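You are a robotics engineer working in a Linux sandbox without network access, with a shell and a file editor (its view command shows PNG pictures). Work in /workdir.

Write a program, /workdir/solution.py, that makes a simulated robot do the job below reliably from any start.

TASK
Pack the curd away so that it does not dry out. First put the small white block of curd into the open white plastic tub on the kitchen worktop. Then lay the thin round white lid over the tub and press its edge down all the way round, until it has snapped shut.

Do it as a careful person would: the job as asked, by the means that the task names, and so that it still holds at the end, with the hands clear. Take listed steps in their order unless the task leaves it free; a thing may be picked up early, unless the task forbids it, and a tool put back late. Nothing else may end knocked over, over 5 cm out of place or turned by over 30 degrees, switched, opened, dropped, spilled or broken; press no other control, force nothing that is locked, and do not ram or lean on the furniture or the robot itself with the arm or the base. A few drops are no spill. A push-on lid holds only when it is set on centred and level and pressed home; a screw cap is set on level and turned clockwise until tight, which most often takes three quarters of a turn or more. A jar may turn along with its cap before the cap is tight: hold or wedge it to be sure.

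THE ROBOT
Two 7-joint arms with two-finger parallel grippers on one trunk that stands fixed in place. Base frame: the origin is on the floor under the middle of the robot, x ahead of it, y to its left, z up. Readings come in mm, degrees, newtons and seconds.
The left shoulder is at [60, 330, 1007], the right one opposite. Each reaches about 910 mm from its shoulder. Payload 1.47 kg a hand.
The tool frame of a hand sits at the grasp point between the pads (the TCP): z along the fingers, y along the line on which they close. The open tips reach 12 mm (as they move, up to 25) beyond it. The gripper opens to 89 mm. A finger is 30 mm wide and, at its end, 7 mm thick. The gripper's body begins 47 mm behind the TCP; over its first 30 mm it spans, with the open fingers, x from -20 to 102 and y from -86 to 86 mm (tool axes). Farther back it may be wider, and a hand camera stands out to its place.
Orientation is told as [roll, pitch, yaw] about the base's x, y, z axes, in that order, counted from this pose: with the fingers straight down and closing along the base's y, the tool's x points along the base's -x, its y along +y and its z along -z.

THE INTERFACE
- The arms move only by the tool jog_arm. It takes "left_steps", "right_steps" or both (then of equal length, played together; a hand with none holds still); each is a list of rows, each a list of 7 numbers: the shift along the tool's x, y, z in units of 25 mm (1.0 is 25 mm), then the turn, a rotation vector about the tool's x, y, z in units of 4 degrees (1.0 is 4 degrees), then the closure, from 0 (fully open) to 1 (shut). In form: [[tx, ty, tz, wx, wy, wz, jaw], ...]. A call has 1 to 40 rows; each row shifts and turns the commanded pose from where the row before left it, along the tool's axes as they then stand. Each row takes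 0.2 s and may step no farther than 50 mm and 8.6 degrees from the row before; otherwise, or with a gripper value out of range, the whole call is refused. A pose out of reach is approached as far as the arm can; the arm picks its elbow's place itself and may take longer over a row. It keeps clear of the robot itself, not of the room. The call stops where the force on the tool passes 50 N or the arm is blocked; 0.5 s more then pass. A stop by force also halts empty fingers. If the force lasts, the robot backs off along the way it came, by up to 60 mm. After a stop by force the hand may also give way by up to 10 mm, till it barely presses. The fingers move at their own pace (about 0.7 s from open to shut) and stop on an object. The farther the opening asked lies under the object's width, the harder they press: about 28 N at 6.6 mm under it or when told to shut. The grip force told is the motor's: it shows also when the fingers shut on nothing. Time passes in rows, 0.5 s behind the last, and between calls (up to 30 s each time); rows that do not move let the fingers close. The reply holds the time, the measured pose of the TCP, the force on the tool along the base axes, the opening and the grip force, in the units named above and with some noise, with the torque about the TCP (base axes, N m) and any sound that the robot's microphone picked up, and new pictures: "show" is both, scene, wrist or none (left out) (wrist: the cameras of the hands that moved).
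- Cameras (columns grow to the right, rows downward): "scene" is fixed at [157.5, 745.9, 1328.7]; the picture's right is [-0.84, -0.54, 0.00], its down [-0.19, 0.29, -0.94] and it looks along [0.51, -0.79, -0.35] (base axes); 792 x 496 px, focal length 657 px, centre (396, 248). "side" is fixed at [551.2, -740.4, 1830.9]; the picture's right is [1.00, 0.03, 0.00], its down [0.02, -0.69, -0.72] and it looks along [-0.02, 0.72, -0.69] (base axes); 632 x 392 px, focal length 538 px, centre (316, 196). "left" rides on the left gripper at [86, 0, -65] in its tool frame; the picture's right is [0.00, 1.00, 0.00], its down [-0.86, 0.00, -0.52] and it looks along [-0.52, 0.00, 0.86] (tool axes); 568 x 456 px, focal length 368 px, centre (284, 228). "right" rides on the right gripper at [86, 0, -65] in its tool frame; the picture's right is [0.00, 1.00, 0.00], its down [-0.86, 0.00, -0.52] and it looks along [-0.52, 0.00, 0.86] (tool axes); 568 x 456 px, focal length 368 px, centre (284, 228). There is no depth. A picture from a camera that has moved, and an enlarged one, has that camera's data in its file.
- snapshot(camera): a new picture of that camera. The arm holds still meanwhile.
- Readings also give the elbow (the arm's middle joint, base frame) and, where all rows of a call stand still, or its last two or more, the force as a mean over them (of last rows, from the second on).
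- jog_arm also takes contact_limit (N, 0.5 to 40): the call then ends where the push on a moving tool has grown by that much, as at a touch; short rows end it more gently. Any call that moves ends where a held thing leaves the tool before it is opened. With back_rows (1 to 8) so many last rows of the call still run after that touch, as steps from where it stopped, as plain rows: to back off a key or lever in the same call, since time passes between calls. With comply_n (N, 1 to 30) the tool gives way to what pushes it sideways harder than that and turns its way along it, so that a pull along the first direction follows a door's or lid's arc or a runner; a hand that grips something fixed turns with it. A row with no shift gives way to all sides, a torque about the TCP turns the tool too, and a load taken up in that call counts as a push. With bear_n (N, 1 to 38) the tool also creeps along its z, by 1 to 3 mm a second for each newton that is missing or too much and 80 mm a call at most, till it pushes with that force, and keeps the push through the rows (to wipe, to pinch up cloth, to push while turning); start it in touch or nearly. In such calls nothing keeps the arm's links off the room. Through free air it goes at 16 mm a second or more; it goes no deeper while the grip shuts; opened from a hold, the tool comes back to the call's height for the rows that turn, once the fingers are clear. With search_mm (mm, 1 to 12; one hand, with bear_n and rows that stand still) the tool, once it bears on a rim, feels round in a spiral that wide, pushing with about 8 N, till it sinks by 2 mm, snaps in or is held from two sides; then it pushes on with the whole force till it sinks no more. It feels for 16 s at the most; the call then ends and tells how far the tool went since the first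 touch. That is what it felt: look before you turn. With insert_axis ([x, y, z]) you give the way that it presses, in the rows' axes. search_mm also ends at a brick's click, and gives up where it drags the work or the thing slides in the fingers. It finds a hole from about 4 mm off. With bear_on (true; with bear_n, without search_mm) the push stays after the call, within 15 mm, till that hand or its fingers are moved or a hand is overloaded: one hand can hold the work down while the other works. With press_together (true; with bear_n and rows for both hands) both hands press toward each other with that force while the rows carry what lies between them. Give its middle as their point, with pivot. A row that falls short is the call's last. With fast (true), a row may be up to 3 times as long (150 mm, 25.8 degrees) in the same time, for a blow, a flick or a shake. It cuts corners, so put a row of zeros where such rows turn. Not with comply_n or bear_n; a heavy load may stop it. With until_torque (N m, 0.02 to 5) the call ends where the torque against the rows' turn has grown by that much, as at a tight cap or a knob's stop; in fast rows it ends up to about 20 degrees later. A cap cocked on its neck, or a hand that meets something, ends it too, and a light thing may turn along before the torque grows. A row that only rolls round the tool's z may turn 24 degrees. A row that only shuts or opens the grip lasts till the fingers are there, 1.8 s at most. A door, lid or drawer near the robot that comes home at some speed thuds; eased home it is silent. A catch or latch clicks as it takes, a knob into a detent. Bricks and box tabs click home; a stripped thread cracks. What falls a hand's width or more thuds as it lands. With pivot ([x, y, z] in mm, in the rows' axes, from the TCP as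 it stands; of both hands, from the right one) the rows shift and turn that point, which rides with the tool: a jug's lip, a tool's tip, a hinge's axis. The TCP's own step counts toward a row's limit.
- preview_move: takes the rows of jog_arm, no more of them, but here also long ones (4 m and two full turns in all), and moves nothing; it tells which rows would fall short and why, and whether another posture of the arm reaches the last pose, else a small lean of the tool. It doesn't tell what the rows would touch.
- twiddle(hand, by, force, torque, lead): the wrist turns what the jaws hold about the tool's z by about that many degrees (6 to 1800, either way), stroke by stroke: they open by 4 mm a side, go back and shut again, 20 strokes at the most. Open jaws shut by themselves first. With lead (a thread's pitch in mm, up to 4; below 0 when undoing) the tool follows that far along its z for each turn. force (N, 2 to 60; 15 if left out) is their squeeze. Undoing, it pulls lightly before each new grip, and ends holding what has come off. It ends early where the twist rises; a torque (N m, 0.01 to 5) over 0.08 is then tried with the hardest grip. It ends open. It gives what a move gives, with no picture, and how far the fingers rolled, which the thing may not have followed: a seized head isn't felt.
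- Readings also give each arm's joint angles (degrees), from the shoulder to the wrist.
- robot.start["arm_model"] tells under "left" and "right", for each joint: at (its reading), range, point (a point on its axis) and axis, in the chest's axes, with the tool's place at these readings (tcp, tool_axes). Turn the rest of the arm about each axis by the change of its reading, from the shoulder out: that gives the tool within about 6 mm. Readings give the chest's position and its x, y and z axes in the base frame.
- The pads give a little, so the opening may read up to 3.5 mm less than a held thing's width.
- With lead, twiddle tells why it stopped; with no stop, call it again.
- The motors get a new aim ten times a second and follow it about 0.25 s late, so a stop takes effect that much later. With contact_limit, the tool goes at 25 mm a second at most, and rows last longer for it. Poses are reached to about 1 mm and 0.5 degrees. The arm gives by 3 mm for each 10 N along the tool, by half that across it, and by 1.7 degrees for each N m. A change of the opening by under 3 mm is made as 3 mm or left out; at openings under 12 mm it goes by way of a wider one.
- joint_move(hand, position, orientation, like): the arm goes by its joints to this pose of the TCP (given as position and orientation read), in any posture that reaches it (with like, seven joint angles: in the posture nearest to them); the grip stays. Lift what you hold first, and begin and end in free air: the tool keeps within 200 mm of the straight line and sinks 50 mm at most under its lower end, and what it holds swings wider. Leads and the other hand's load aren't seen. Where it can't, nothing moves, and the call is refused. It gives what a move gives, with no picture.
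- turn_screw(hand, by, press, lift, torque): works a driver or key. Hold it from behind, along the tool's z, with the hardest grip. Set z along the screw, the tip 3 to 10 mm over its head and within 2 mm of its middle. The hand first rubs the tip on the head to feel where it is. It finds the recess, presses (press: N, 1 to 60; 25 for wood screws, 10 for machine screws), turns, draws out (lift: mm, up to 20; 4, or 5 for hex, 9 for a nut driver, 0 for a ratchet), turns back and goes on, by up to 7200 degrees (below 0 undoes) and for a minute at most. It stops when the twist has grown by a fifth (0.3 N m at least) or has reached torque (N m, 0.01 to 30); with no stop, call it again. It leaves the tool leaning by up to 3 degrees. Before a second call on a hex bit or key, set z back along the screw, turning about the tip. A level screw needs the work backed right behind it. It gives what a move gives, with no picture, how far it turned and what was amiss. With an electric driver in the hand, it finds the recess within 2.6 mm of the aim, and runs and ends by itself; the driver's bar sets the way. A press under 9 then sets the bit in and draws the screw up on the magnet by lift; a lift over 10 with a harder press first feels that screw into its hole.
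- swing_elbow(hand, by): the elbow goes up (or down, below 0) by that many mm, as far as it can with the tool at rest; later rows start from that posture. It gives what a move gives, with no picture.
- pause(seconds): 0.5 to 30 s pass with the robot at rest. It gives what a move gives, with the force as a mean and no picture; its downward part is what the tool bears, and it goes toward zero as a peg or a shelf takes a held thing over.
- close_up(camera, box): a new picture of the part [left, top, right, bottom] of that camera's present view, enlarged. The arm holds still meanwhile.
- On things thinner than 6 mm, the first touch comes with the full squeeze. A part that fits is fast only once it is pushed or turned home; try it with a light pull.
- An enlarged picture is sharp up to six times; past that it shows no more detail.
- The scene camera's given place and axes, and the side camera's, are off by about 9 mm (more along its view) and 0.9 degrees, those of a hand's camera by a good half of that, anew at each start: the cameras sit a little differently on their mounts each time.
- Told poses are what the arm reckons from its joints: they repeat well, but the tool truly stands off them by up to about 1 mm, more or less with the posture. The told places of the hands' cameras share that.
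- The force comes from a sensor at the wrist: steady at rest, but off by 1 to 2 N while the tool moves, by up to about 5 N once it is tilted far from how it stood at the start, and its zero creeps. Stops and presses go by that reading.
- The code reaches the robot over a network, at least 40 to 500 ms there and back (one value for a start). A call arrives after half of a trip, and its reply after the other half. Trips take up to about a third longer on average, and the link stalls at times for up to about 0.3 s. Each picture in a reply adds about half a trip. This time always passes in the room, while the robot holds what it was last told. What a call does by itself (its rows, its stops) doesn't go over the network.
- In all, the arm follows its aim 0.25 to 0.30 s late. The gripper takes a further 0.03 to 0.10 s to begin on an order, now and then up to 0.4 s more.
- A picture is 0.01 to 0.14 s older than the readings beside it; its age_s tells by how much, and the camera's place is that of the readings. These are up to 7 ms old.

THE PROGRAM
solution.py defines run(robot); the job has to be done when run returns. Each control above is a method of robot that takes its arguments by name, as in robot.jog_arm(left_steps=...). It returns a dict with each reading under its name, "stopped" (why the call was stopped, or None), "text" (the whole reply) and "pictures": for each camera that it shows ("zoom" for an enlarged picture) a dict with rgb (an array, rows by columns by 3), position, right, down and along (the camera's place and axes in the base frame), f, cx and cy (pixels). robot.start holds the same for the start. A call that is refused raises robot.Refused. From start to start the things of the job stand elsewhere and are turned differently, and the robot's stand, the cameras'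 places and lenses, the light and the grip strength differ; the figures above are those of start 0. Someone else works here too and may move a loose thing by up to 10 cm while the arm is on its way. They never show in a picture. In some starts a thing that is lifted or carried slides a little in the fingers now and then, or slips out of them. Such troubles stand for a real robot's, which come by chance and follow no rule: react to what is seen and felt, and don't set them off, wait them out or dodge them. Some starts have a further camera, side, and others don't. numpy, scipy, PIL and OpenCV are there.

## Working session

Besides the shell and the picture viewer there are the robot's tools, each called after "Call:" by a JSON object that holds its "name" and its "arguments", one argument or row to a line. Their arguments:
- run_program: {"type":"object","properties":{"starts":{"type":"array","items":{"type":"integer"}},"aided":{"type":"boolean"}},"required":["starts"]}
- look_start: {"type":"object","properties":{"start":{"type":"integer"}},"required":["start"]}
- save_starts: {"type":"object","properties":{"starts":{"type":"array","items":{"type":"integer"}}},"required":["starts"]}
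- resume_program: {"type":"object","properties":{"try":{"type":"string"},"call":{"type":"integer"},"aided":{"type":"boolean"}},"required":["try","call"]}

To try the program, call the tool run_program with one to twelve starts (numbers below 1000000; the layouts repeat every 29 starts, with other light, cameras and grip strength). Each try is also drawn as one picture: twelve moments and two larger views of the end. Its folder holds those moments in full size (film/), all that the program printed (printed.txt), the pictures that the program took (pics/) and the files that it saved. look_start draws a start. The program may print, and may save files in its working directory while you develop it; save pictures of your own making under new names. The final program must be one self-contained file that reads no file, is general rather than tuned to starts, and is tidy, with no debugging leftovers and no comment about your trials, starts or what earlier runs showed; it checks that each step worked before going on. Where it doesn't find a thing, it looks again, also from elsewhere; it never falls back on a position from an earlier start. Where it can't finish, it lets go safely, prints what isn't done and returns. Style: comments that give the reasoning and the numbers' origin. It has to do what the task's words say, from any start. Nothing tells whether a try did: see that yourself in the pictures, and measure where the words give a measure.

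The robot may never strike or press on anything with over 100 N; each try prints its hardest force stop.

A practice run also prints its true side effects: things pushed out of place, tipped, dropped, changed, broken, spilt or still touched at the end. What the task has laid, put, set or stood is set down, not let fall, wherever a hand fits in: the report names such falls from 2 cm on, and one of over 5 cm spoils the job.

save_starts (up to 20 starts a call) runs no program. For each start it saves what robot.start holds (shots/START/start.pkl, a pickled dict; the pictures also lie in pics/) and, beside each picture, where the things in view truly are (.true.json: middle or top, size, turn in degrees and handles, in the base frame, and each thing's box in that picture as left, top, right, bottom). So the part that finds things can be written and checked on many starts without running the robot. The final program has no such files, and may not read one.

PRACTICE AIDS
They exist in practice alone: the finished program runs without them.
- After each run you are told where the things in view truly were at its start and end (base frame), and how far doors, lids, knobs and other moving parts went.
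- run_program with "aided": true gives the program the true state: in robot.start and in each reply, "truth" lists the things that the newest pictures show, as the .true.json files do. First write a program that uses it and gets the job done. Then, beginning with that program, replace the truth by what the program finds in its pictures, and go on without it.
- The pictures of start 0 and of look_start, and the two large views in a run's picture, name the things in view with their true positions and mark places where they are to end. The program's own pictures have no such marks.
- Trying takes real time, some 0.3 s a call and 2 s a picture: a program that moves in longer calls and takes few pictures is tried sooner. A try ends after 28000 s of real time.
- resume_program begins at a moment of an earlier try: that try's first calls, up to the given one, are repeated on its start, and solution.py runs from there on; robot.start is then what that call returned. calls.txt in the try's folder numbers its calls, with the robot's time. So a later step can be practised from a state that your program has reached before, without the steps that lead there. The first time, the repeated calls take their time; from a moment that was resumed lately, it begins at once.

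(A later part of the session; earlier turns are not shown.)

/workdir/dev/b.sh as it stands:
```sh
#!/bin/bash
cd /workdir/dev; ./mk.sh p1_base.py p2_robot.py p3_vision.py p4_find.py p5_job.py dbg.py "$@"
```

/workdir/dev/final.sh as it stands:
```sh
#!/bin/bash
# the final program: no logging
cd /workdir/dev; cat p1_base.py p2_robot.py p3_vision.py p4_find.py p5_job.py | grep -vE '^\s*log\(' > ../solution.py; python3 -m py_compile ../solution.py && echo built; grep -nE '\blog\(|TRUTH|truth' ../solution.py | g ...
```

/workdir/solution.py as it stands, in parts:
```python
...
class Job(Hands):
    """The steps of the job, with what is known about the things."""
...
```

```bash
cd /workdir; for d in runs/091_*; do echo $d; ls $d | tr '\n' ' '; echo; grep -hE "squeeze|Trying" $d/*.txt $d/*.log 2>/dev/null | grep -v "^ *[0-9]* .*pause" | head -20; done; cat dev/dbg.py | head -50
```

```text
runs/091_start3045
calls.txt film film.png log.txt pics printed.txt solution.py v002.pkl v004.pkl v007.pkl v009.pkl v011.pkl v013.pkl v016.pkl v018.pkl v020.pkl v022.pkl v024.pkl v025.pkl v027.pkl v031.pkl v035.pkl v037.pkl v039.pkl v043.pkl v064.pkl v066.pkl v074.pkl v076.pkl v078.pkl v081.pkl v091.pkl v093.pkl v096.pkl v107.pkl v110.pkl v117.pkl v119.pkl v128.pkl v135.pkl v142.pkl v149.pkl v156.pkl v163.pkl v170.pkl v177.pkl v179.pkl 
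45 take_curd>squeeze_curd>grip l t86 p 694.2,240.2,862.1 o 0.0,-7.9,3.0 F 0.0,-0.1,0.2 w 64.7 ff 0.2  | 
46 take_curd>squeeze_curd>grip l t88 p 694.1,240.1,862.6 o 0.0,-7.9,3.0 F -0.1,-0.4,1.2 w 50.7 ff 2.0  | 
squeeze 56.536339770804744 50.036339770804744 1.7
50 take_curd>squeeze_curd>grip l t94 p 693.8,240.1,861.9 o -0.1,-7.9,3.0 F 0.1,-0.2,0.5 w 64.5 ff 0.1  | 
51 take_curd>squeeze_curd>grip l t95 p 694.0,240.1,862.5 o -0.1,-7.9,3.0 F 0.2,-0.2,1.9 w 49.7 ff 2.1  | 
squeeze 56.536339770804744 48.83633977080474 1.7
55 take_curd>squeeze_curd>grip l t101 p 694.1,240.2,861.7 o -0.1,-7.9,3.0 F -0.2,0.3,0.3 w 64.5 ff 0.1  | 
56 take_curd>squeeze_curd>grip l t103 p 694.0,240.1,862.4 o -0.1,-8.0,3.0 F 0.3,-0.3,2.1 w 48.4 ff 3.1  | 
squeeze 56.536339770804744 47.63633977080474 2.6333333333333333
Trying again: the curd is no longer where it was.
runs/091_start3053
calls.txt film film.png log.txt pics printed.txt solution.py v002.pkl v004.pkl v007.pkl v009.pkl v011.pkl v013.pkl v016.pkl v018.pkl v020.pkl v022.pkl v024.pkl v025.pkl v027.pkl v032.pkl v043.pkl v045.pkl v053.pkl v055.pkl v057.pkl v060.pkl v070.pkl v072.pkl v075.pkl v085.pkl v088.pkl v095.pkl v097.pkl v106.pkl v114.pkl v122.pkl v129.pkl v136.pkl v143.pkl v150.pkl v157.pkl v159.pkl 
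34 take_curd>squeeze_curd>grip l t53 p 678.0,314.9,863.7 o 0.1,0.1,39.0 F 0.2,0.0,0.0 w 61.9 ff 0.1  | 
35 take_curd>squeeze_curd>grip l t55 p 678.1,314.8,864.2 o 0.1,0.1,39.0 F 0.2,-0.1,0.9 w 47.6 ff 1.4  | 
squeeze 53.49185169086698 46.99185169086698 1.8666666666666665
runs/091_start3060
calls.txt film film.png log.txt pics printed.txt solution.py v002.pkl v004.pkl v007.pkl v009.pkl v011.pkl v013.pkl v016.pkl v018.pkl v020.pkl v022.pkl v024.pkl v026.pkl v028.pkl v035.pkl v053.pkl v055.pkl v063.pkl v065.pkl v067.pkl v070.pkl v080.pkl v082.pkl v092.pkl v095.pkl v109.pkl v111.pkl v115.pkl v117.pkl v127.pkl v129.pkl v132.pkl v144.pkl v147.pkl v154.pkl v156.pkl v165.pkl v172.pkl v179.pkl v186.pkl v193.pkl v200.pkl v207.pkl v214.pkl v216.pkl 
37 take_curd>squeeze_curd>grip l t67 p 786.8,87.6,862.4 o -10.3,-8.0,52.5 F -0.3,-0.3,-0.1 w 68.0 ff 0.1  | 
38 take_curd>squeeze_curd>grip l t69 p 786.8,87.5,862.7 o -10.3,-8.0,52.4 F -0.5,-0.4,0.7 w 53.2 ff 0.9  | 
squeeze 60.008985821637275 53.508985821637275 0.7999999999999999
42 take_curd>squeeze_curd>grip l t74 p 786.8,87.5,862.7 o -10.3,-8.0,52.5 F -0.3,-0.3,0.1 w 68.3 ff 0.0  | 
43 take_curd>squeeze_curd>grip l t76 p 786.7,87.8,863.9 o -10.0,-8.4,52.4 F -0.6,0.1,2.1 w 50.0 ff 2.9  | 
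squeeze 60.008985821637275 50.95898582163728 2.6
Trying again: what the right hand held slipped out.
runs/091_start3062
calls.txt film film.png log.txt pics printed.txt solution.py v002.pkl v004.pkl v007.pkl v009.pkl v011.pkl v013.pkl v016.pkl v018.pkl v020.pkl v022.pkl v024.pkl v026.pkl v028.pkl v032.pkl v048.pkl v050.pkl v058.pkl v060.pkl v062.pkl v065.pkl v075.pkl v077.pkl v080.pkl v090.pkl v094.pkl v100.pkl v102.pkl v140.pkl v142.pkl v151.pkl v159.pkl v167.pkl v174.pkl v181.pkl v188.pkl v195.pkl v202.pkl v204.pkl 
34 take_curd>squeeze_curd>grip l t53 p 712.9,366.2,862.5 o 0.0,-24.0,35.8 F -0.5,0.8,1.4 w 68.8 ff 0.0  | 
35 take_curd>squeeze_curd>grip l t55 p 712.6,366.9,860.9 o 0.1,-24.0,35.8 F -0.3,1.1,0.1 w 55.1 ff 1.2 STOP | 
squeeze 61.30605766001004 54.80605766001004 1.2
39 take_curd>squeeze_curd>grip l t59 p 712.6,366.9,860.8 o 0.1,-24.1,35.8 F -0.3,1.0,1.3 w 68.8 ff 0.1  | 
40 take_curd>squeeze_curd>grip l t61 p 712.6,366.9,861.7 o 0.0,-24.2,35.8 F 0.0,0.8,2.9 w 53.6 ff 1.7  | 
squeeze 61.30605766001004 52.85605766001004 2.0
runs/091_start3063
calls.txt film film.png log.txt pics printed.txt solution.py v002.pkl v004.pkl v007.pkl v009.pkl v011.pkl v013.pkl v016.pkl v018.pkl v020.pkl v022.pkl v024.pkl v025.pkl v027.pkl v032.pkl v048.pkl v050.pkl v058.pkl v060.pkl v062.pkl v065.pkl v075.pkl v077.pkl v080.pkl v091.pkl v094.pkl v100.pkl v102.pkl v140.pkl v142.pkl v151.pkl v158.pkl v165.pkl v172.pkl v179.pkl v186.pkl v193.pkl v200.pkl v202.pkl 
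34 take_curd>squeeze_curd>grip l t58 p 734.4,282.4,861.3 o -0.1,-23.7,3.0 F 0.0,0.1,0.2 w 60.8 ff 0.1  | 
35 take_curd>squeeze_curd>grip l t60 p 734.5,282.3,861.7 o -0.1,-23.8,3.0 F 0.1,0.3,2.1 w 47.6 ff 1.6  | 
squeeze 53.46740924552165 46.96740924552165 1.8
39 take_curd>squeeze_curd>grip l t65 p 734.5,282.3,860.6 o -0.1,-23.7,3.0 F 0.0,0.3,0.0 w 61.6 ff 0.0  | 
40 take_curd>squeeze_curd>grip l t66 p 734.7,282.2,861.1 o -0.1,-23.8,3.0 F 0.4,0.2,1.2 w 46.4 ff 2.5  | 
squeeze 53.46740924552165 45.917409245521654 2.033333333333333
runs/091_start3071
calls.txt film film.png log.txt pics printed.txt solution.py v002.pkl v004.pkl v007.pkl v009.pkl v011.pkl v013.pkl v016.pkl v018.pkl v020.pkl v022.pkl v024.pkl v025.pkl v027.pkl v031.pkl v042.pkl v044.pkl v052.pkl v054.pkl v056.pkl v059.pkl v069.pkl v071.pkl v074.pkl v085.pkl v088.pkl v095.pkl v097.pkl v106.pkl v113.pkl v120.pkl v127.pkl v134.pkl v141.pkl v148.pkl v155.pkl v157.pkl 
33 take_curd>squeeze_curd>grip l t50 p 628.0,372.8,864.6 o 0.2,0.2,129.0 F 0.5,0.2,0.4 w 63.9 ff 0.1  | 
34 take_curd>squeeze_curd>grip l t52 p 627.7,372.6,865.5 o 0.2,0.2,129.0 F 0.3,-0.3,1.5 w 47.9 ff 2.1  | 
squeeze 55.99914755465966 49.49914755465966 2.433333333333333
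# ---- development logging (not part of the final program)
import pickle, json, sys, time as _time
LOG = open('log.txt', 'w')
TRUTH = {}
def log(*a):
    print(*a, file=LOG, flush=True)
def _f(v): return ','.join('%.1f' % x for x in v)
_call = Hands.call
_N = [0]
def _logged(self, control, **a):
    _N[0] += 1
    try:
        r = _call(self, control, **a)
    except self.robot.Refused as e:
        log(_N[0], control, 'REFUSED', str(e)[:300]); _N[0] -= 1; raise
    for t in r.get('truth', []): TRUTH[t['name']] = t
    hs = [h for h in SIDE if a.get('hand') == h or a.get('camera') == h or h + '_steps' in a]
    who = '>'.join(reversed([f for f in [sys._getframe(k).f_code.co_name for k in (1, 2, 3)] if f not in ('jog',)]))
    tr = ' | '.join('%s %s t%s y%s' % (t['name'][-3:], _f(t['centre']), t['tilt'], t['yaw']) for t in r.get('truth', []) if t['name'] in ('curd block', 'cream tub', 'cream tub cap'))
    r0, r = r, {**self.state, 'stopped': None, **r}
    for h in hs:
        log(_N[0], who, h[0], 't%.0f' % r['time'], 'p', _f(r[h + '_position']), 'o', _f(r[h + '_orientation']), 'F', _f(r[h + '_contact_force']), 'w', r[h + '_gripper_width'], 'ff', r[h + '_finger_force'], 'STOP' if r['stopped'] else '', '|', tr)
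        if control == 'joint_move':
            log('     q', _f(r[h + '_joint angles']), 'dq %.1f' % np.abs(np.array(r[h + '_joint angles']) - a['like']).max())
    ex = [l for l in r['text'].split('\n') if not l.startswith(('left_', 'right_', 'time', 'chest', 'truth')) and 'joints allow' not in l and 'as much as was asked' not in l and l.strip()]
    if ex and control != 'snapshot': log('   >>', [e[:200] for e in ex])
    if control == 'snapshot':
        h = a['camera']
        pickle.dump(dict(picture=r['pictures'][h], hand=h, shape=self.shape(h), room=(self.room.edge,self.room.crate,self.room.end,self.room.tub), lid=self.lid, curd=self.curd, mount=self.mount.get(h), truth=dict(TRUTH), who=who, pose=self.pose(h) if h in SIDE else None), open('v%03d.pkl' % _N[0], 'wb'))
    return r0
Hands.call = _logged
```

```bash
cd /workdir/dev; cat > firm.py <<'E'
_sq = Job.squeeze_curd
def _firm(self, hand, width):
    kept = self.taken_at
    self.taken_at = {'x': 1}
    try:
        return _sq(self, hand, width)
    finally:
        self.taken_at = kept
Job.squeeze_curd = _firm
Job.close_tub = lambda self: True
E
./b.sh firm.py; tail -12 ../solution.py
```

```text
    return r0
Hands.call = _logged
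_sq = Job.squeeze_curd
def _firm(self, hand, width):
    kept = self.taken_at
    self.taken_at = {'x': 1}
    try:
        return _sq(self, hand, width)
    finally:
        self.taken_at = kept
Job.squeeze_curd = _firm
Job.close_tub = lambda self: True
```

Call:
{"name": "run_program", "arguments": {
  "starts": [3061,3062,3063,3064,3065,3066,3067,3068,3069,3070,3071,3072],
  "aided": true
}}

```text
start 3061: the program ran to its end; ended at 137 s after 69 calls; force stops 0; side effects: none; picture: runs/092_start3061/film.png
truly, at the start (base frame, mm): curd block middle [712.0, 261.0, 850.0], turned 171.0 degrees; cream tub middle [701.0, 24.0, 891.0], turned 98.0 degrees
truly, at the end (base frame, mm): curd block middle [705.0, 22.0, 854.0], turned -113.0 degrees; cheese tub top [701.0, 24.0, 834.0], turned 98.0 degrees; cream tub middle [701.0, 24.0, 891.0], turned 98.0 degrees
truly, parts that move: stereo tuning knob turns from 0 (shut) to 270 (open) degrees: 0 at the start, 0 to 0 on the way, 0 at the end; stereo volume knob turns from 0 (shut) to 240 (open) degrees: 0 at the start, 0 to 0 on the way, 0 at the end; far cassette flap turns from 0 (shut) to 38 (open) degrees: -0 at the start, -0 to -0 on the way, -0 at the end; stereo power knob turns from 0 (shut) to 70 (open) degrees: 0 at the start, 0 to 0 on the way, 0 at the end; near cassette flap turns from 0 (shut) to 38 (open) degrees: -0 at the start, -0 to -0 on the way, -0 at the end; middle kitchen drawer slides from 0 (shut) to 343 (open) mm: 0 at the start, 0 to 0 on the way, 0 at the end; far kitchen drawer slides from 0 (shut) to 343 (open) mm: 0 at the start, 0 to 0 on the way, 0 at the end; near kitchen drawer slides from 0 (shut) to 343 (open) mm: 0 at the start,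 0 to 0 on the way, 0 at the end
The curd is in the tub; the lid has snapped shut and is pressed down all the way round.

start 3062: the program ran to its end; ended at 156 s after 102 calls; force stops 0; side effects: none; picture: runs/092_start3062/film.png
truly, at the start (base frame, mm): curd block middle [719.0, 370.0, 850.0], turned -168.0 degrees; cheese tub top [676.0, 33.0, 834.0], turned 80.0 degrees; cream tub middle [676.0, 33.0, 891.0], turned 80.0 degrees; honey jar lid middle [610.0, 557.0, 936.0], turned -120.0 degrees; cream tub cap middle [630.0, -150.0, 835.0], turned 180.0 degrees; honey jar middle [610.0, 557.0, 883.0], turned -120.0 degrees
truly, at the end (base frame, mm): curd block middle [688.0, 37.0, 854.0], turned -153.0 degrees; cheese tub top [676.0, 33.0, 834.0], turned 79.0 degrees; cream tub middle [676.0, 33.0, 891.0], turned 79.0 degrees; honey jar lid middle [610.0, 557.0, 936.0], turned -120.0 degrees; cream tub cap middle [630.0, -150.0, 835.0], turned 180.0 degrees; honey jar middle [610.0, 557.0, 883.0], turned -120.0 degrees
truly, parts that move: far kitchen drawer slides from 0 (shut) to 343 (open) mm: 0 at the start, 0 to 0 on the way, 0 at the end; stereo tuning knob turns from 0 (shut) to 270 (open) degrees: 0 at the start, 0 to 0 on the way, 0 at the end; stereo volume knob turns from 0 (shut) to 240 (open) degrees: 0 at the start, 0 to 0 on the way, 0 at the end; far cassette flap turns from 0 (shut) to 38 (open) degrees: -0 at the start, -0 to -0 on the way, -0 at the end; stereo power knob turns from 0 (shut) to 70 (open) degrees: 0 at the start, 0 to 0 on the way, 0 at the end; near cassette flap turns from 0 (shut) to 38 (open) degrees: -0 at the start, -0 to -0 on the way, -0 at the end; middle kitchen drawer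 slides from 0 (shut) to 343 (open) mm: 0 at the start, 0 to 0 on the way, 0 at the end; near kitchen drawer slides from 0 (shut) to 343 (open) mm: 0 at the start, 0 to 0 on the way, 0 at the end
Trying again: the curd is no longer where it was.
Trying again: what the left hand held slipped out.
The curd is in the tub; the lid has snapped shut and is pressed down all the way round.

start 3063: the program ran to its end; ended at 106 s after 60 calls; force stops 0; side effects: none; picture: runs/092_start3063/film.png
truly, at the start (base frame, mm): curd block middle [740.0, 283.0, 850.0], turned -176.0 degrees; cream tub middle [611.0, 156.0, 891.0], turned -73.0 degrees
truly, at the end (base frame, mm): curd block middle [609.0, 142.0, 854.0], turned -173.0 degrees; cheese tub top [611.0, 156.0, 834.0], turned -73.0 degrees; cream tub middle [611.0, 156.0, 891.0], turned -73.0 degrees
truly, parts that move: far kitchen drawer slides from 0 (shut) to 343 (open) mm: 0 at the start, 0 to 0 on the way, 0 at the end; stereo tuning knob turns from 0 (shut) to 270 (open) degrees: 0 at the start, 0 to 0 on the way, 0 at the end; stereo volume knob turns from 0 (shut) to 240 (open) degrees: 0 at the start, 0 to 0 on the way, 0 at the end; far cassette flap turns from 0 (shut) to 38 (open) degrees: -0 at the start, -0 to -0 on the way, -0 at the end; stereo power knob turns from 0 (shut) to 70 (open) degrees: 0 at the start, 0 to 0 on the way, 0 at the end; near cassette flap turns from 0 (shut) to 38 (open) degrees: -0 at the start, -0 to -0 on the way, -0 at the end; middle kitchen drawer slides from 0 (shut) to 343 (open) mm: 0 at the start, 0 to 0 on the way, 0 at the end; near kitchen drawer slides from 0 (shut) to 343 (open) mm: 0 at the start, 0 to 0 on the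 way, 0 at the end
The curd is in the tub; the lid has snapped shut and is pressed down all the way round.

start 3064: the program ran to its end; ended at 147 s after 86 calls; force stops 0; side effects: none; picture: runs/092_start3064/film.png
truly, at the start (base frame, mm): curd block middle [682.0, 324.0, 850.0], turned 53.0 degrees; cheese tub top [669.0, 157.0, 834.0], turned -34.0 degrees; cream tub middle [669.0, 157.0, 891.0], turned -34.0 degrees; honey jar lid middle [610.0, 511.0, 936.0], turned -120.0 degrees
truly, at the end (base frame, mm): curd block middle [651.0, 148.0, 853.0], turned 67.0 degrees; cheese tub top [669.0, 157.0, 834.0], turned -34.0 degrees; cream tub middle [669.0, 157.0, 891.0], turned -34.0 degrees; honey jar lid middle [610.0, 511.0, 936.0], turned -120.0 degrees
truly, parts that move: far kitchen drawer slides from 0 (shut) to 343 (open) mm: 0 at the start, 0 to 0 on the way, 0 at the end; stereo tuning knob turns from 0 (shut) to 270 (open) degrees: 0 at the start, 0 to 0 on the way, 0 at the end; stereo volume knob turns from 0 (shut) to 240 (open) degrees: 0 at the start, 0 to 0 on the way, 0 at the end; stereo power knob turns from 0 (shut) to 70 (open) degrees: 0 at the start, 0 to 0 on the way, 0 at the end; far cassette flap turns from 0 (shut) to 38 (open) degrees: -0 at the start, -0 to -0 on the way, -0 at the end; near cassette flap turns from 0 (shut) to 38 (open) degrees: -0 at the start, -0 to -0 on the way, -0 at the end; middle kitchen drawer slides from 0 (shut) to 343 (open) mm: 0 at the start, 0 to 0 on the way, 0 at the end
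Trying again: what the left hand held slipped out.
The curd is in the tub; the lid has snapped shut and is pressed down all the way round.

start 3065: the program ran to its end; ended at 152 s after 84 calls; force stops 0; side effects: none; picture: runs/092_start3065/film.png
truly, at the start (base frame, mm): curd block middle [707.0, 321.0, 850.0], turned 149.0 degrees; cheese tub top [821.0, 145.0, 834.0], turned -117.0 degrees; cream tub middle [821.0, 145.0, 891.0], turned -117.0 degrees; cream tub cap middle [680.0, -100.0, 835.0], turned 180.0 degrees; honey jar lid middle [660.0, 616.0, 936.0], turned -120.0 degrees
truly, at the end (base frame, mm): curd block middle [841.0, 141.0, 854.0], turned -102.0 degrees; cheese tub top [821.0, 146.0, 834.0], turned -117.0 degrees; cream tub middle [821.0, 146.0, 891.0], turned -117.0 degrees; cream tub cap middle [680.0, -100.0, 835.0], turned 180.0 degrees; honey jar lid middle [660.0, 616.0, 936.0], turned -120.0 degrees
truly, parts that move: far kitchen drawer slides from 0 (shut) to 343 (open) mm: 0 at the start, 0 to 0 on the way, 0 at the end; stereo tuning knob turns from 0 (shut) to 270 (open) degrees: 0 at the start, 0 to 0 on the way, 0 at the end; stereo volume knob turns from 0 (shut) to 240 (open) degrees: 0 at the start, 0 to 0 on the way, 0 at the end; far cassette flap turns from 0 (shut) to 38 (open) degrees: -0 at the start, -0 to -0 on the way, -0 at the end; stereo power knob turns from 0 (shut) to 70 (open) degrees: 0 at the start, 0 to 0 on the way, 0 at the end; near cassette flap turns from 0 (shut) to 38 (open) degrees: -0 at the start, -0 to -0 on the way, -0 at the end; middle kitchen drawer slides from 0 (shut) to 343 (open) mm: 0 at the start, 0 to 0 on the way, 0 at the end; fourth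 wall cupboard door turns from 0 (shut) to 100 (open) degrees: 0 at the start, 0 to 0 on the way, 0 at the end
Trying again: the curd is no longer where it was.
The curd is in the tub; the lid has snapped shut and is pressed down all the way round.

start 3066: the program ran to its end; ended at 98 s after 60 calls; force stops 0; side effects: none; picture: runs/092_start3066/film.png
truly, at the start (base frame, mm): curd block middle [638.0, 276.0, 850.0], turned -101.0 degrees; cream tub middle [640.0, 50.0, 891.0], turned -76.0 degrees
truly, at the end (base frame, mm): curd block middle [659.0, 50.0, 854.0], turned -109.0 degrees; cheese tub top [639.0, 50.0, 834.0], turned -76.0 degrees; cream tub middle [639.0, 50.0, 891.0], turned -76.0 degrees
truly, parts that move: stereo tuning knob turns from 0 (shut) to 270 (open) degrees: 0 at the start, 0 to 0 on the way, 0 at the end; far kitchen drawer slides from 0 (shut) to 343 (open) mm: 0 at the start, 0 to 0 on the way, 0 at the end; stereo volume knob turns from 0 (shut) to 240 (open) degrees: 0 at the start, 0 to 0 on the way, 0 at the end; stereo power knob turns from 0 (shut) to 70 (open) degrees: 0 at the start, 0 to 0 on the way, 0 at the end; far cassette flap turns from 0 (shut) to 38 (open) degrees: -0 at the start, -0 to -0 on the way, -0 at the end; near cassette flap turns from 0 (shut) to 38 (open) degrees: -0 at the start, -0 to -0 on the way, -0 at the end; middle kitchen drawer slides from 0 (shut) to 343 (open) mm: 0 at the start, 0 to 0 on the way, 0 at the end; near kitchen drawer slides from 0 (shut) to 343 (open) mm: 0 at the start, 0 to 0 on the way, 0 at the end
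The curd is in the tub; the lid has snapped shut and is pressed down all the way round.

start 3067: the program ran to its end; ended at 136 s after 77 calls; force stops 0; side effects: none; picture: runs/092_start3067/film.png
truly, at the start (base frame, mm): curd block middle [604.0, 265.0, 850.0], turned -160.0 degrees; cream tub middle [677.0, 33.0, 891.0], turned 15.0 degrees
truly, at the end (base frame, mm): curd block middle [679.0, 33.0, 854.0], turned -157.0 degrees; cheese tub top [678.0, 33.0, 834.0], turned 16.0 degrees; cream tub middle [678.0, 33.0, 891.0], turned 16.0 degrees
truly, parts that move: stereo tuning knob turns from 0 (shut) to 270 (open) degrees: 0 at the start, 0 to 0 on the way, 0 at the end; stereo volume knob turns from 0 (shut) to 240 (open) degrees: 0 at the start, 0 to 0 on the way, 0 at the end; stereo power knob turns from 0 (shut) to 70 (open) degrees: 0 at the start, 0 to 0 on the way, 0 at the end; far cassette flap turns from 0 (shut) to 38 (open) degrees: -0 at the start, -0 to -0 on the way, -0 at the end; near cassette flap turns from 0 (shut) to 38 (open) degrees: -0 at the start, -0 to -0 on the way, -0 at the end; middle kitchen drawer slides from 0 (shut) to 343 (open) mm: 0 at the start, 0 to 0 on the way, 0 at the end; far kitchen drawer slides from 0 (shut) to 343 (open) mm: 0 at the start, 0 to 0 on the way, 0 at the end; near kitchen drawer slides from 0 (shut) to 343 (open) mm: 0 at the start, 0 to 0 on the way, 0 at the end
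Trying again: the curd is no longer where it was.
The curd is in the tub; the lid has snapped shut and is pressed down all the way round.

start 3068: the program ran to its end; ended at 126 s after 76 calls; force stops 0; side effects: none; picture: runs/092_start3068/film.png
truly, at the start (base frame, mm): curd block middle [554.0, 315.0, 850.0], turned 37.0 degrees; cream tub middle [650.0, 158.0, 891.0], turned -163.0 degrees
truly, at the end (base frame, mm): curd block middle [659.0, 145.0, 854.0], turned 23.0 degrees; cheese tub top [650.0, 157.0, 834.0], turned -163.0 degrees; cream tub middle [650.0, 157.0, 891.0], turned -163.0 degrees
truly, parts that move: far kitchen drawer slides from 0 (shut) to 343 (open) mm: 0 at the start, 0 to 0 on the way, 0 at the end; stereo tuning knob turns from 0 (shut) to 270 (open) degrees: 0 at the start, 0 to 0 on the way, 0 at the end; stereo volume knob turns from 0 (shut) to 240 (open) degrees: 0 at the start, 0 to 0 on the way, 0 at the end; far cassette flap turns from 0 (shut) to 38 (open) degrees: -0 at the start, -0 to -0 on the way, -0 at the end; stereo power knob turns from 0 (shut) to 70 (open) degrees: 0 at the start, 0 to 0 on the way, 0 at the end; near cassette flap turns from 0 (shut) to 38 (open) degrees: -0 at the start, -0 to -0 on the way, -0 at the end; middle kitchen drawer slides from 0 (shut) to 343 (open) mm: 0 at the start, 0 to 0 on the way, 0 at the end; near kitchen drawer slides from 0 (shut) to 343 (open) mm: 0 at the start, 0 to 0 on the way, 0 at the end
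Trying again: the curd is no longer where it was.
The curd is in the tub; the lid has snapped shut and is pressed down all the way round.

start 3069: the program ran to its end; ended at 102 s after 62 calls; force stops 0; side effects: none; picture: runs/092_start3069/film.png
truly, at the start (base frame, mm): curd block middle [695.0, 307.0, 850.0], turned 100.0 degrees; cream tub middle [712.0, 11.0, 891.0], turned 0.0 degrees; cream tub cap middle [630.0, -150.0, 835.0], turned 180.0 degrees
truly, at the end (base frame, mm): curd block middle [728.0, -10.0, 854.0], turned 139.0 degrees; cheese tub top [713.0, 12.0, 834.0], turned 0.0 degrees; cream tub middle [713.0, 12.0, 891.0], turned 0.0 degrees; cream tub cap middle [630.0, -150.0, 835.0], turned 180.0 degrees
truly, parts that move: far kitchen drawer slides from 0 (shut) to 343 (open) mm: 0 at the start, 0 to 0 on the way, 0 at the end; stereo tuning knob turns from 0 (shut) to 270 (open) degrees: 0 at the start, 0 to 0 on the way, 0 at the end; stereo volume knob turns from 0 (shut) to 240 (open) degrees: 0 at the start, 0 to 0 on the way, 0 at the end; stereo power knob turns from 0 (shut) to 70 (open) degrees: 0 at the start, 0 to 0 on the way, 0 at the end; far cassette flap turns from 0 (shut) to 38 (open) degrees: -0 at the start, -0 to -0 on the way, -0 at the end; near cassette flap turns from 0 (shut) to 38 (open) degrees: -0 at the start, -0 to -0 on the way, -0 at the end; middle kitchen drawer slides from 0 (shut) to 343 (open) mm: 0 at the start, 0 to 0 on the way, 0 at the end; near kitchen drawer slides from 0 (shut) to 343 (open) mm: 0 at the start, 0 to 0 on the way, 0 at the end
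The curd is in the tub; the lid has snapped shut and is pressed down all the way round.

start 3070: the program ran to its end; ended at 135 s after 78 calls; force stops 0; side effects: none; picture: runs/092_start3070/film.png
truly, at the start (base frame, mm): curd block middle [749.0, 269.0, 850.0], turned -62.0 degrees; cheese tub top [728.0, 44.0, 834.0], turned -171.0 degrees; cream tub middle [728.0, 44.0, 891.0], turned -171.0 degrees; honey jar lid middle [660.0, 493.0, 936.0], turned -120.0 degrees
truly, at the end (base frame, mm): curd block middle [741.0, 56.0, 854.0], turned -120.0 degrees; cheese tub top [728.0, 42.0, 834.0], turned -170.0 degrees; cream tub middle [728.0, 42.0, 891.0], turned -170.0 degrees; honey jar lid middle [660.0, 493.0, 936.0], turned -120.0 degrees
truly, parts that move: stereo tuning knob turns from 0 (shut) to 270 (open) degrees: 0 at the start, 0 to 0 on the way, 0 at the end; stereo volume knob turns from 0 (shut) to 240 (open) degrees: 0 at the start, 0 to 0 on the way, 0 at the end; stereo power knob turns from 0 (shut) to 70 (open) degrees: 0 at the start, 0 to 0 on the way, 0 at the end; far cassette flap turns from 0 (shut) to 38 (open) degrees: -0 at the start, -0 to -0 on the way, -0 at the end; near cassette flap turns from 0 (shut) to 38 (open) degrees: -0 at the start, -0 to -0 on the way, -0 at the end; middle kitchen drawer slides from 0 (shut) to 343 (open) mm: 0 at the start, 0 to 0 on the way, 0 at the end; far kitchen drawer slides from 0 (shut) to 343 (open) mm: 0 at the start, 0 to 0 on the way, 0 at the end; near kitchen drawer slides from 0 (shut) to 343 (open) mm: 0 at the start, 0 to 0 on the way, 0 at the end
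Trying again: the curd is no longer where it was.
The curd is in the tub; the lid has snapped shut and is pressed down all the way round.

start 3071: the program ran to its end; ended at 92 s after 59 calls; force stops 0; side effects: none; picture: runs/092_start3071/film.png
truly, at the start (base frame, mm): curd block middle [628.0, 374.0, 850.0], turned 35.0 degrees; cream tub middle [641.0, 146.0, 891.0], turned 152.0 degrees
truly, at the end (base frame, mm): curd block middle [659.0, 131.0, 854.0], turned 40.0 degrees; cheese tub top [641.0, 146.0, 834.0], turned 152.0 degrees; cream tub middle [641.0, 146.0, 891.0], turned 152.0 degrees
truly, parts that move: far kitchen drawer slides from 0 (shut) to 343 (open) mm: 0 at the start, 0 to 0 on the way, 0 at the end; stereo tuning knob turns from 0 (shut) to 270 (open) degrees: 0 at the start, 0 to 0 on the way, 0 at the end; stereo volume knob turns from 0 (shut) to 240 (open) degrees: 0 at the start, 0 to 0 on the way, 0 at the end; far cassette flap turns from 0 (shut) to 38 (open) degrees: -0 at the start, -0 to -0 on the way, -0 at the end; stereo power knob turns from 0 (shut) to 70 (open) degrees: 0 at the start, 0 to 0 on the way, 0 at the end; near cassette flap turns from 0 (shut) to 38 (open) degrees: -0 at the start, -0 to -0 on the way, -0 at the end; middle kitchen drawer slides from 0 (shut) to 343 (open) mm: 0 at the start, 0 to 0 on the way, 0 at the end; near kitchen drawer slides from 0 (shut) to 343 (open) mm: 0 at the start, 0 to 0 on the way, 0 at the end
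The curd is in the tub; the lid has snapped shut and is pressed down all the way round.

start 3072: the program ran to its end; ended at 120 s after 65 calls; force stops 0; side effects: none; picture: runs/092_start3072/film.png
truly, at the start (base frame, mm): curd block middle [699.0, 347.0, 850.0], turned -103.0 degrees; cream tub middle [670.0, 139.0, 891.0], turned 168.0 degrees
truly, at the end (base frame, mm): curd block middle [695.0, 136.0, 854.0], turned -87.0 degrees; cheese tub top [670.0, 139.0, 834.0], turned 168.0 degrees; cream tub middle [670.0, 139.0, 891.0], turned 168.0 degrees
truly, parts that move: far kitchen drawer slides from 0 (shut) to 343 (open) mm: 0 at the start, 0 to 0 on the way, 0 at the end; stereo tuning knob turns from 0 (shut) to 270 (open) degrees: 0 at the start, 0 to 0 on the way, 0 at the end; stereo volume knob turns from 0 (shut) to 240 (open) degrees: 0 at the start, 0 to 0 on the way, 0 at the end; far cassette flap turns from 0 (shut) to 38 (open) degrees: -0 at the start, -0 to -0 on the way, -0 at the end; stereo power knob turns from 0 (shut) to 70 (open) degrees: 0 at the start, 0 to 0 on the way, 0 at the end; near cassette flap turns from 0 (shut) to 38 (open) degrees: -0 at the start, -0 to -0 on the way, -0 at the end; middle kitchen drawer slides from 0 (shut) to 343 (open) mm: 0 at the start, 0 to 0 on the way, 0 at the end; near kitchen drawer slides from 0 (shut) to 343 (open) mm: 0 at the start, 0 to 0 on the way, 0 at the end
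The curd is in the tub; the lid has snapped shut and is pressed down all the way round.
```

```bash
cd /workdir; for d in runs/092_*; do echo -n "$d: "; grep -hE "^squeeze|Trying" $d/log.txt $d/printed.txt | awk '/^squeeze/{printf "[%.1f -> %.2fN] ", $2-$3, $4} /^Trying/{printf "{%s} ", substr($0,15,28)}'; echo; done
```

```text
runs/092_start3061: [6.5 -> 1.13N] [9.3 -> 2.27N] [10.4 -> 2.17N] [11.6 -> 2.83N] 
runs/092_start3062: [6.5 -> 1.10N] [9.4 -> 3.03N] [6.5 -> 0.60N] [10.1 -> 2.17N] [11.4 -> 2.80N] {the curd is no longer where } {what the left hand held slip} 
runs/092_start3063: [6.5 -> 1.63N] [8.5 -> 2.33N] 
runs/092_start3064: [6.5 -> 1.73N] [8.4 -> 3.80N] [6.5 -> 1.83N] [8.2 -> 3.57N] {what the left hand held slip} 
runs/092_start3065: [6.5 -> 2.00N] [8.0 -> 1.90N] [9.6 -> 2.77N] {the curd is no longer where } 
runs/092_start3066: [6.5 -> 1.83N] [8.2 -> 2.53N] 
runs/092_start3067: [6.5 -> 2.00N] [8.0 -> 1.97N] [9.5 -> 3.10N] {the curd is no longer where } 
runs/092_start3068: [6.5 -> 1.83N] [8.2 -> 1.87N] [10.0 -> 3.40N] {the curd is no longer where } 
runs/092_start3069: [6.5 -> 0.73N] [9.9 -> 2.40N] 
runs/092_start3070: [6.5 -> 1.93N] [8.1 -> 2.13N] [9.4 -> 3.50N] {the curd is no longer where } 
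runs/092_start3071: [6.5 -> 1.57N] [8.6 -> 3.87N] 
runs/092_start3072: [6.5 -> 1.73N] [8.4 -> 2.07N] [9.8 -> 3.17N] 
```

```bash
cd /workdir/dev; cp old/p5_job_c.py p5_job.py; ./final.sh; cmp ../solution.py final_c.py.txt && echo identical
```

```text
built
identical
```

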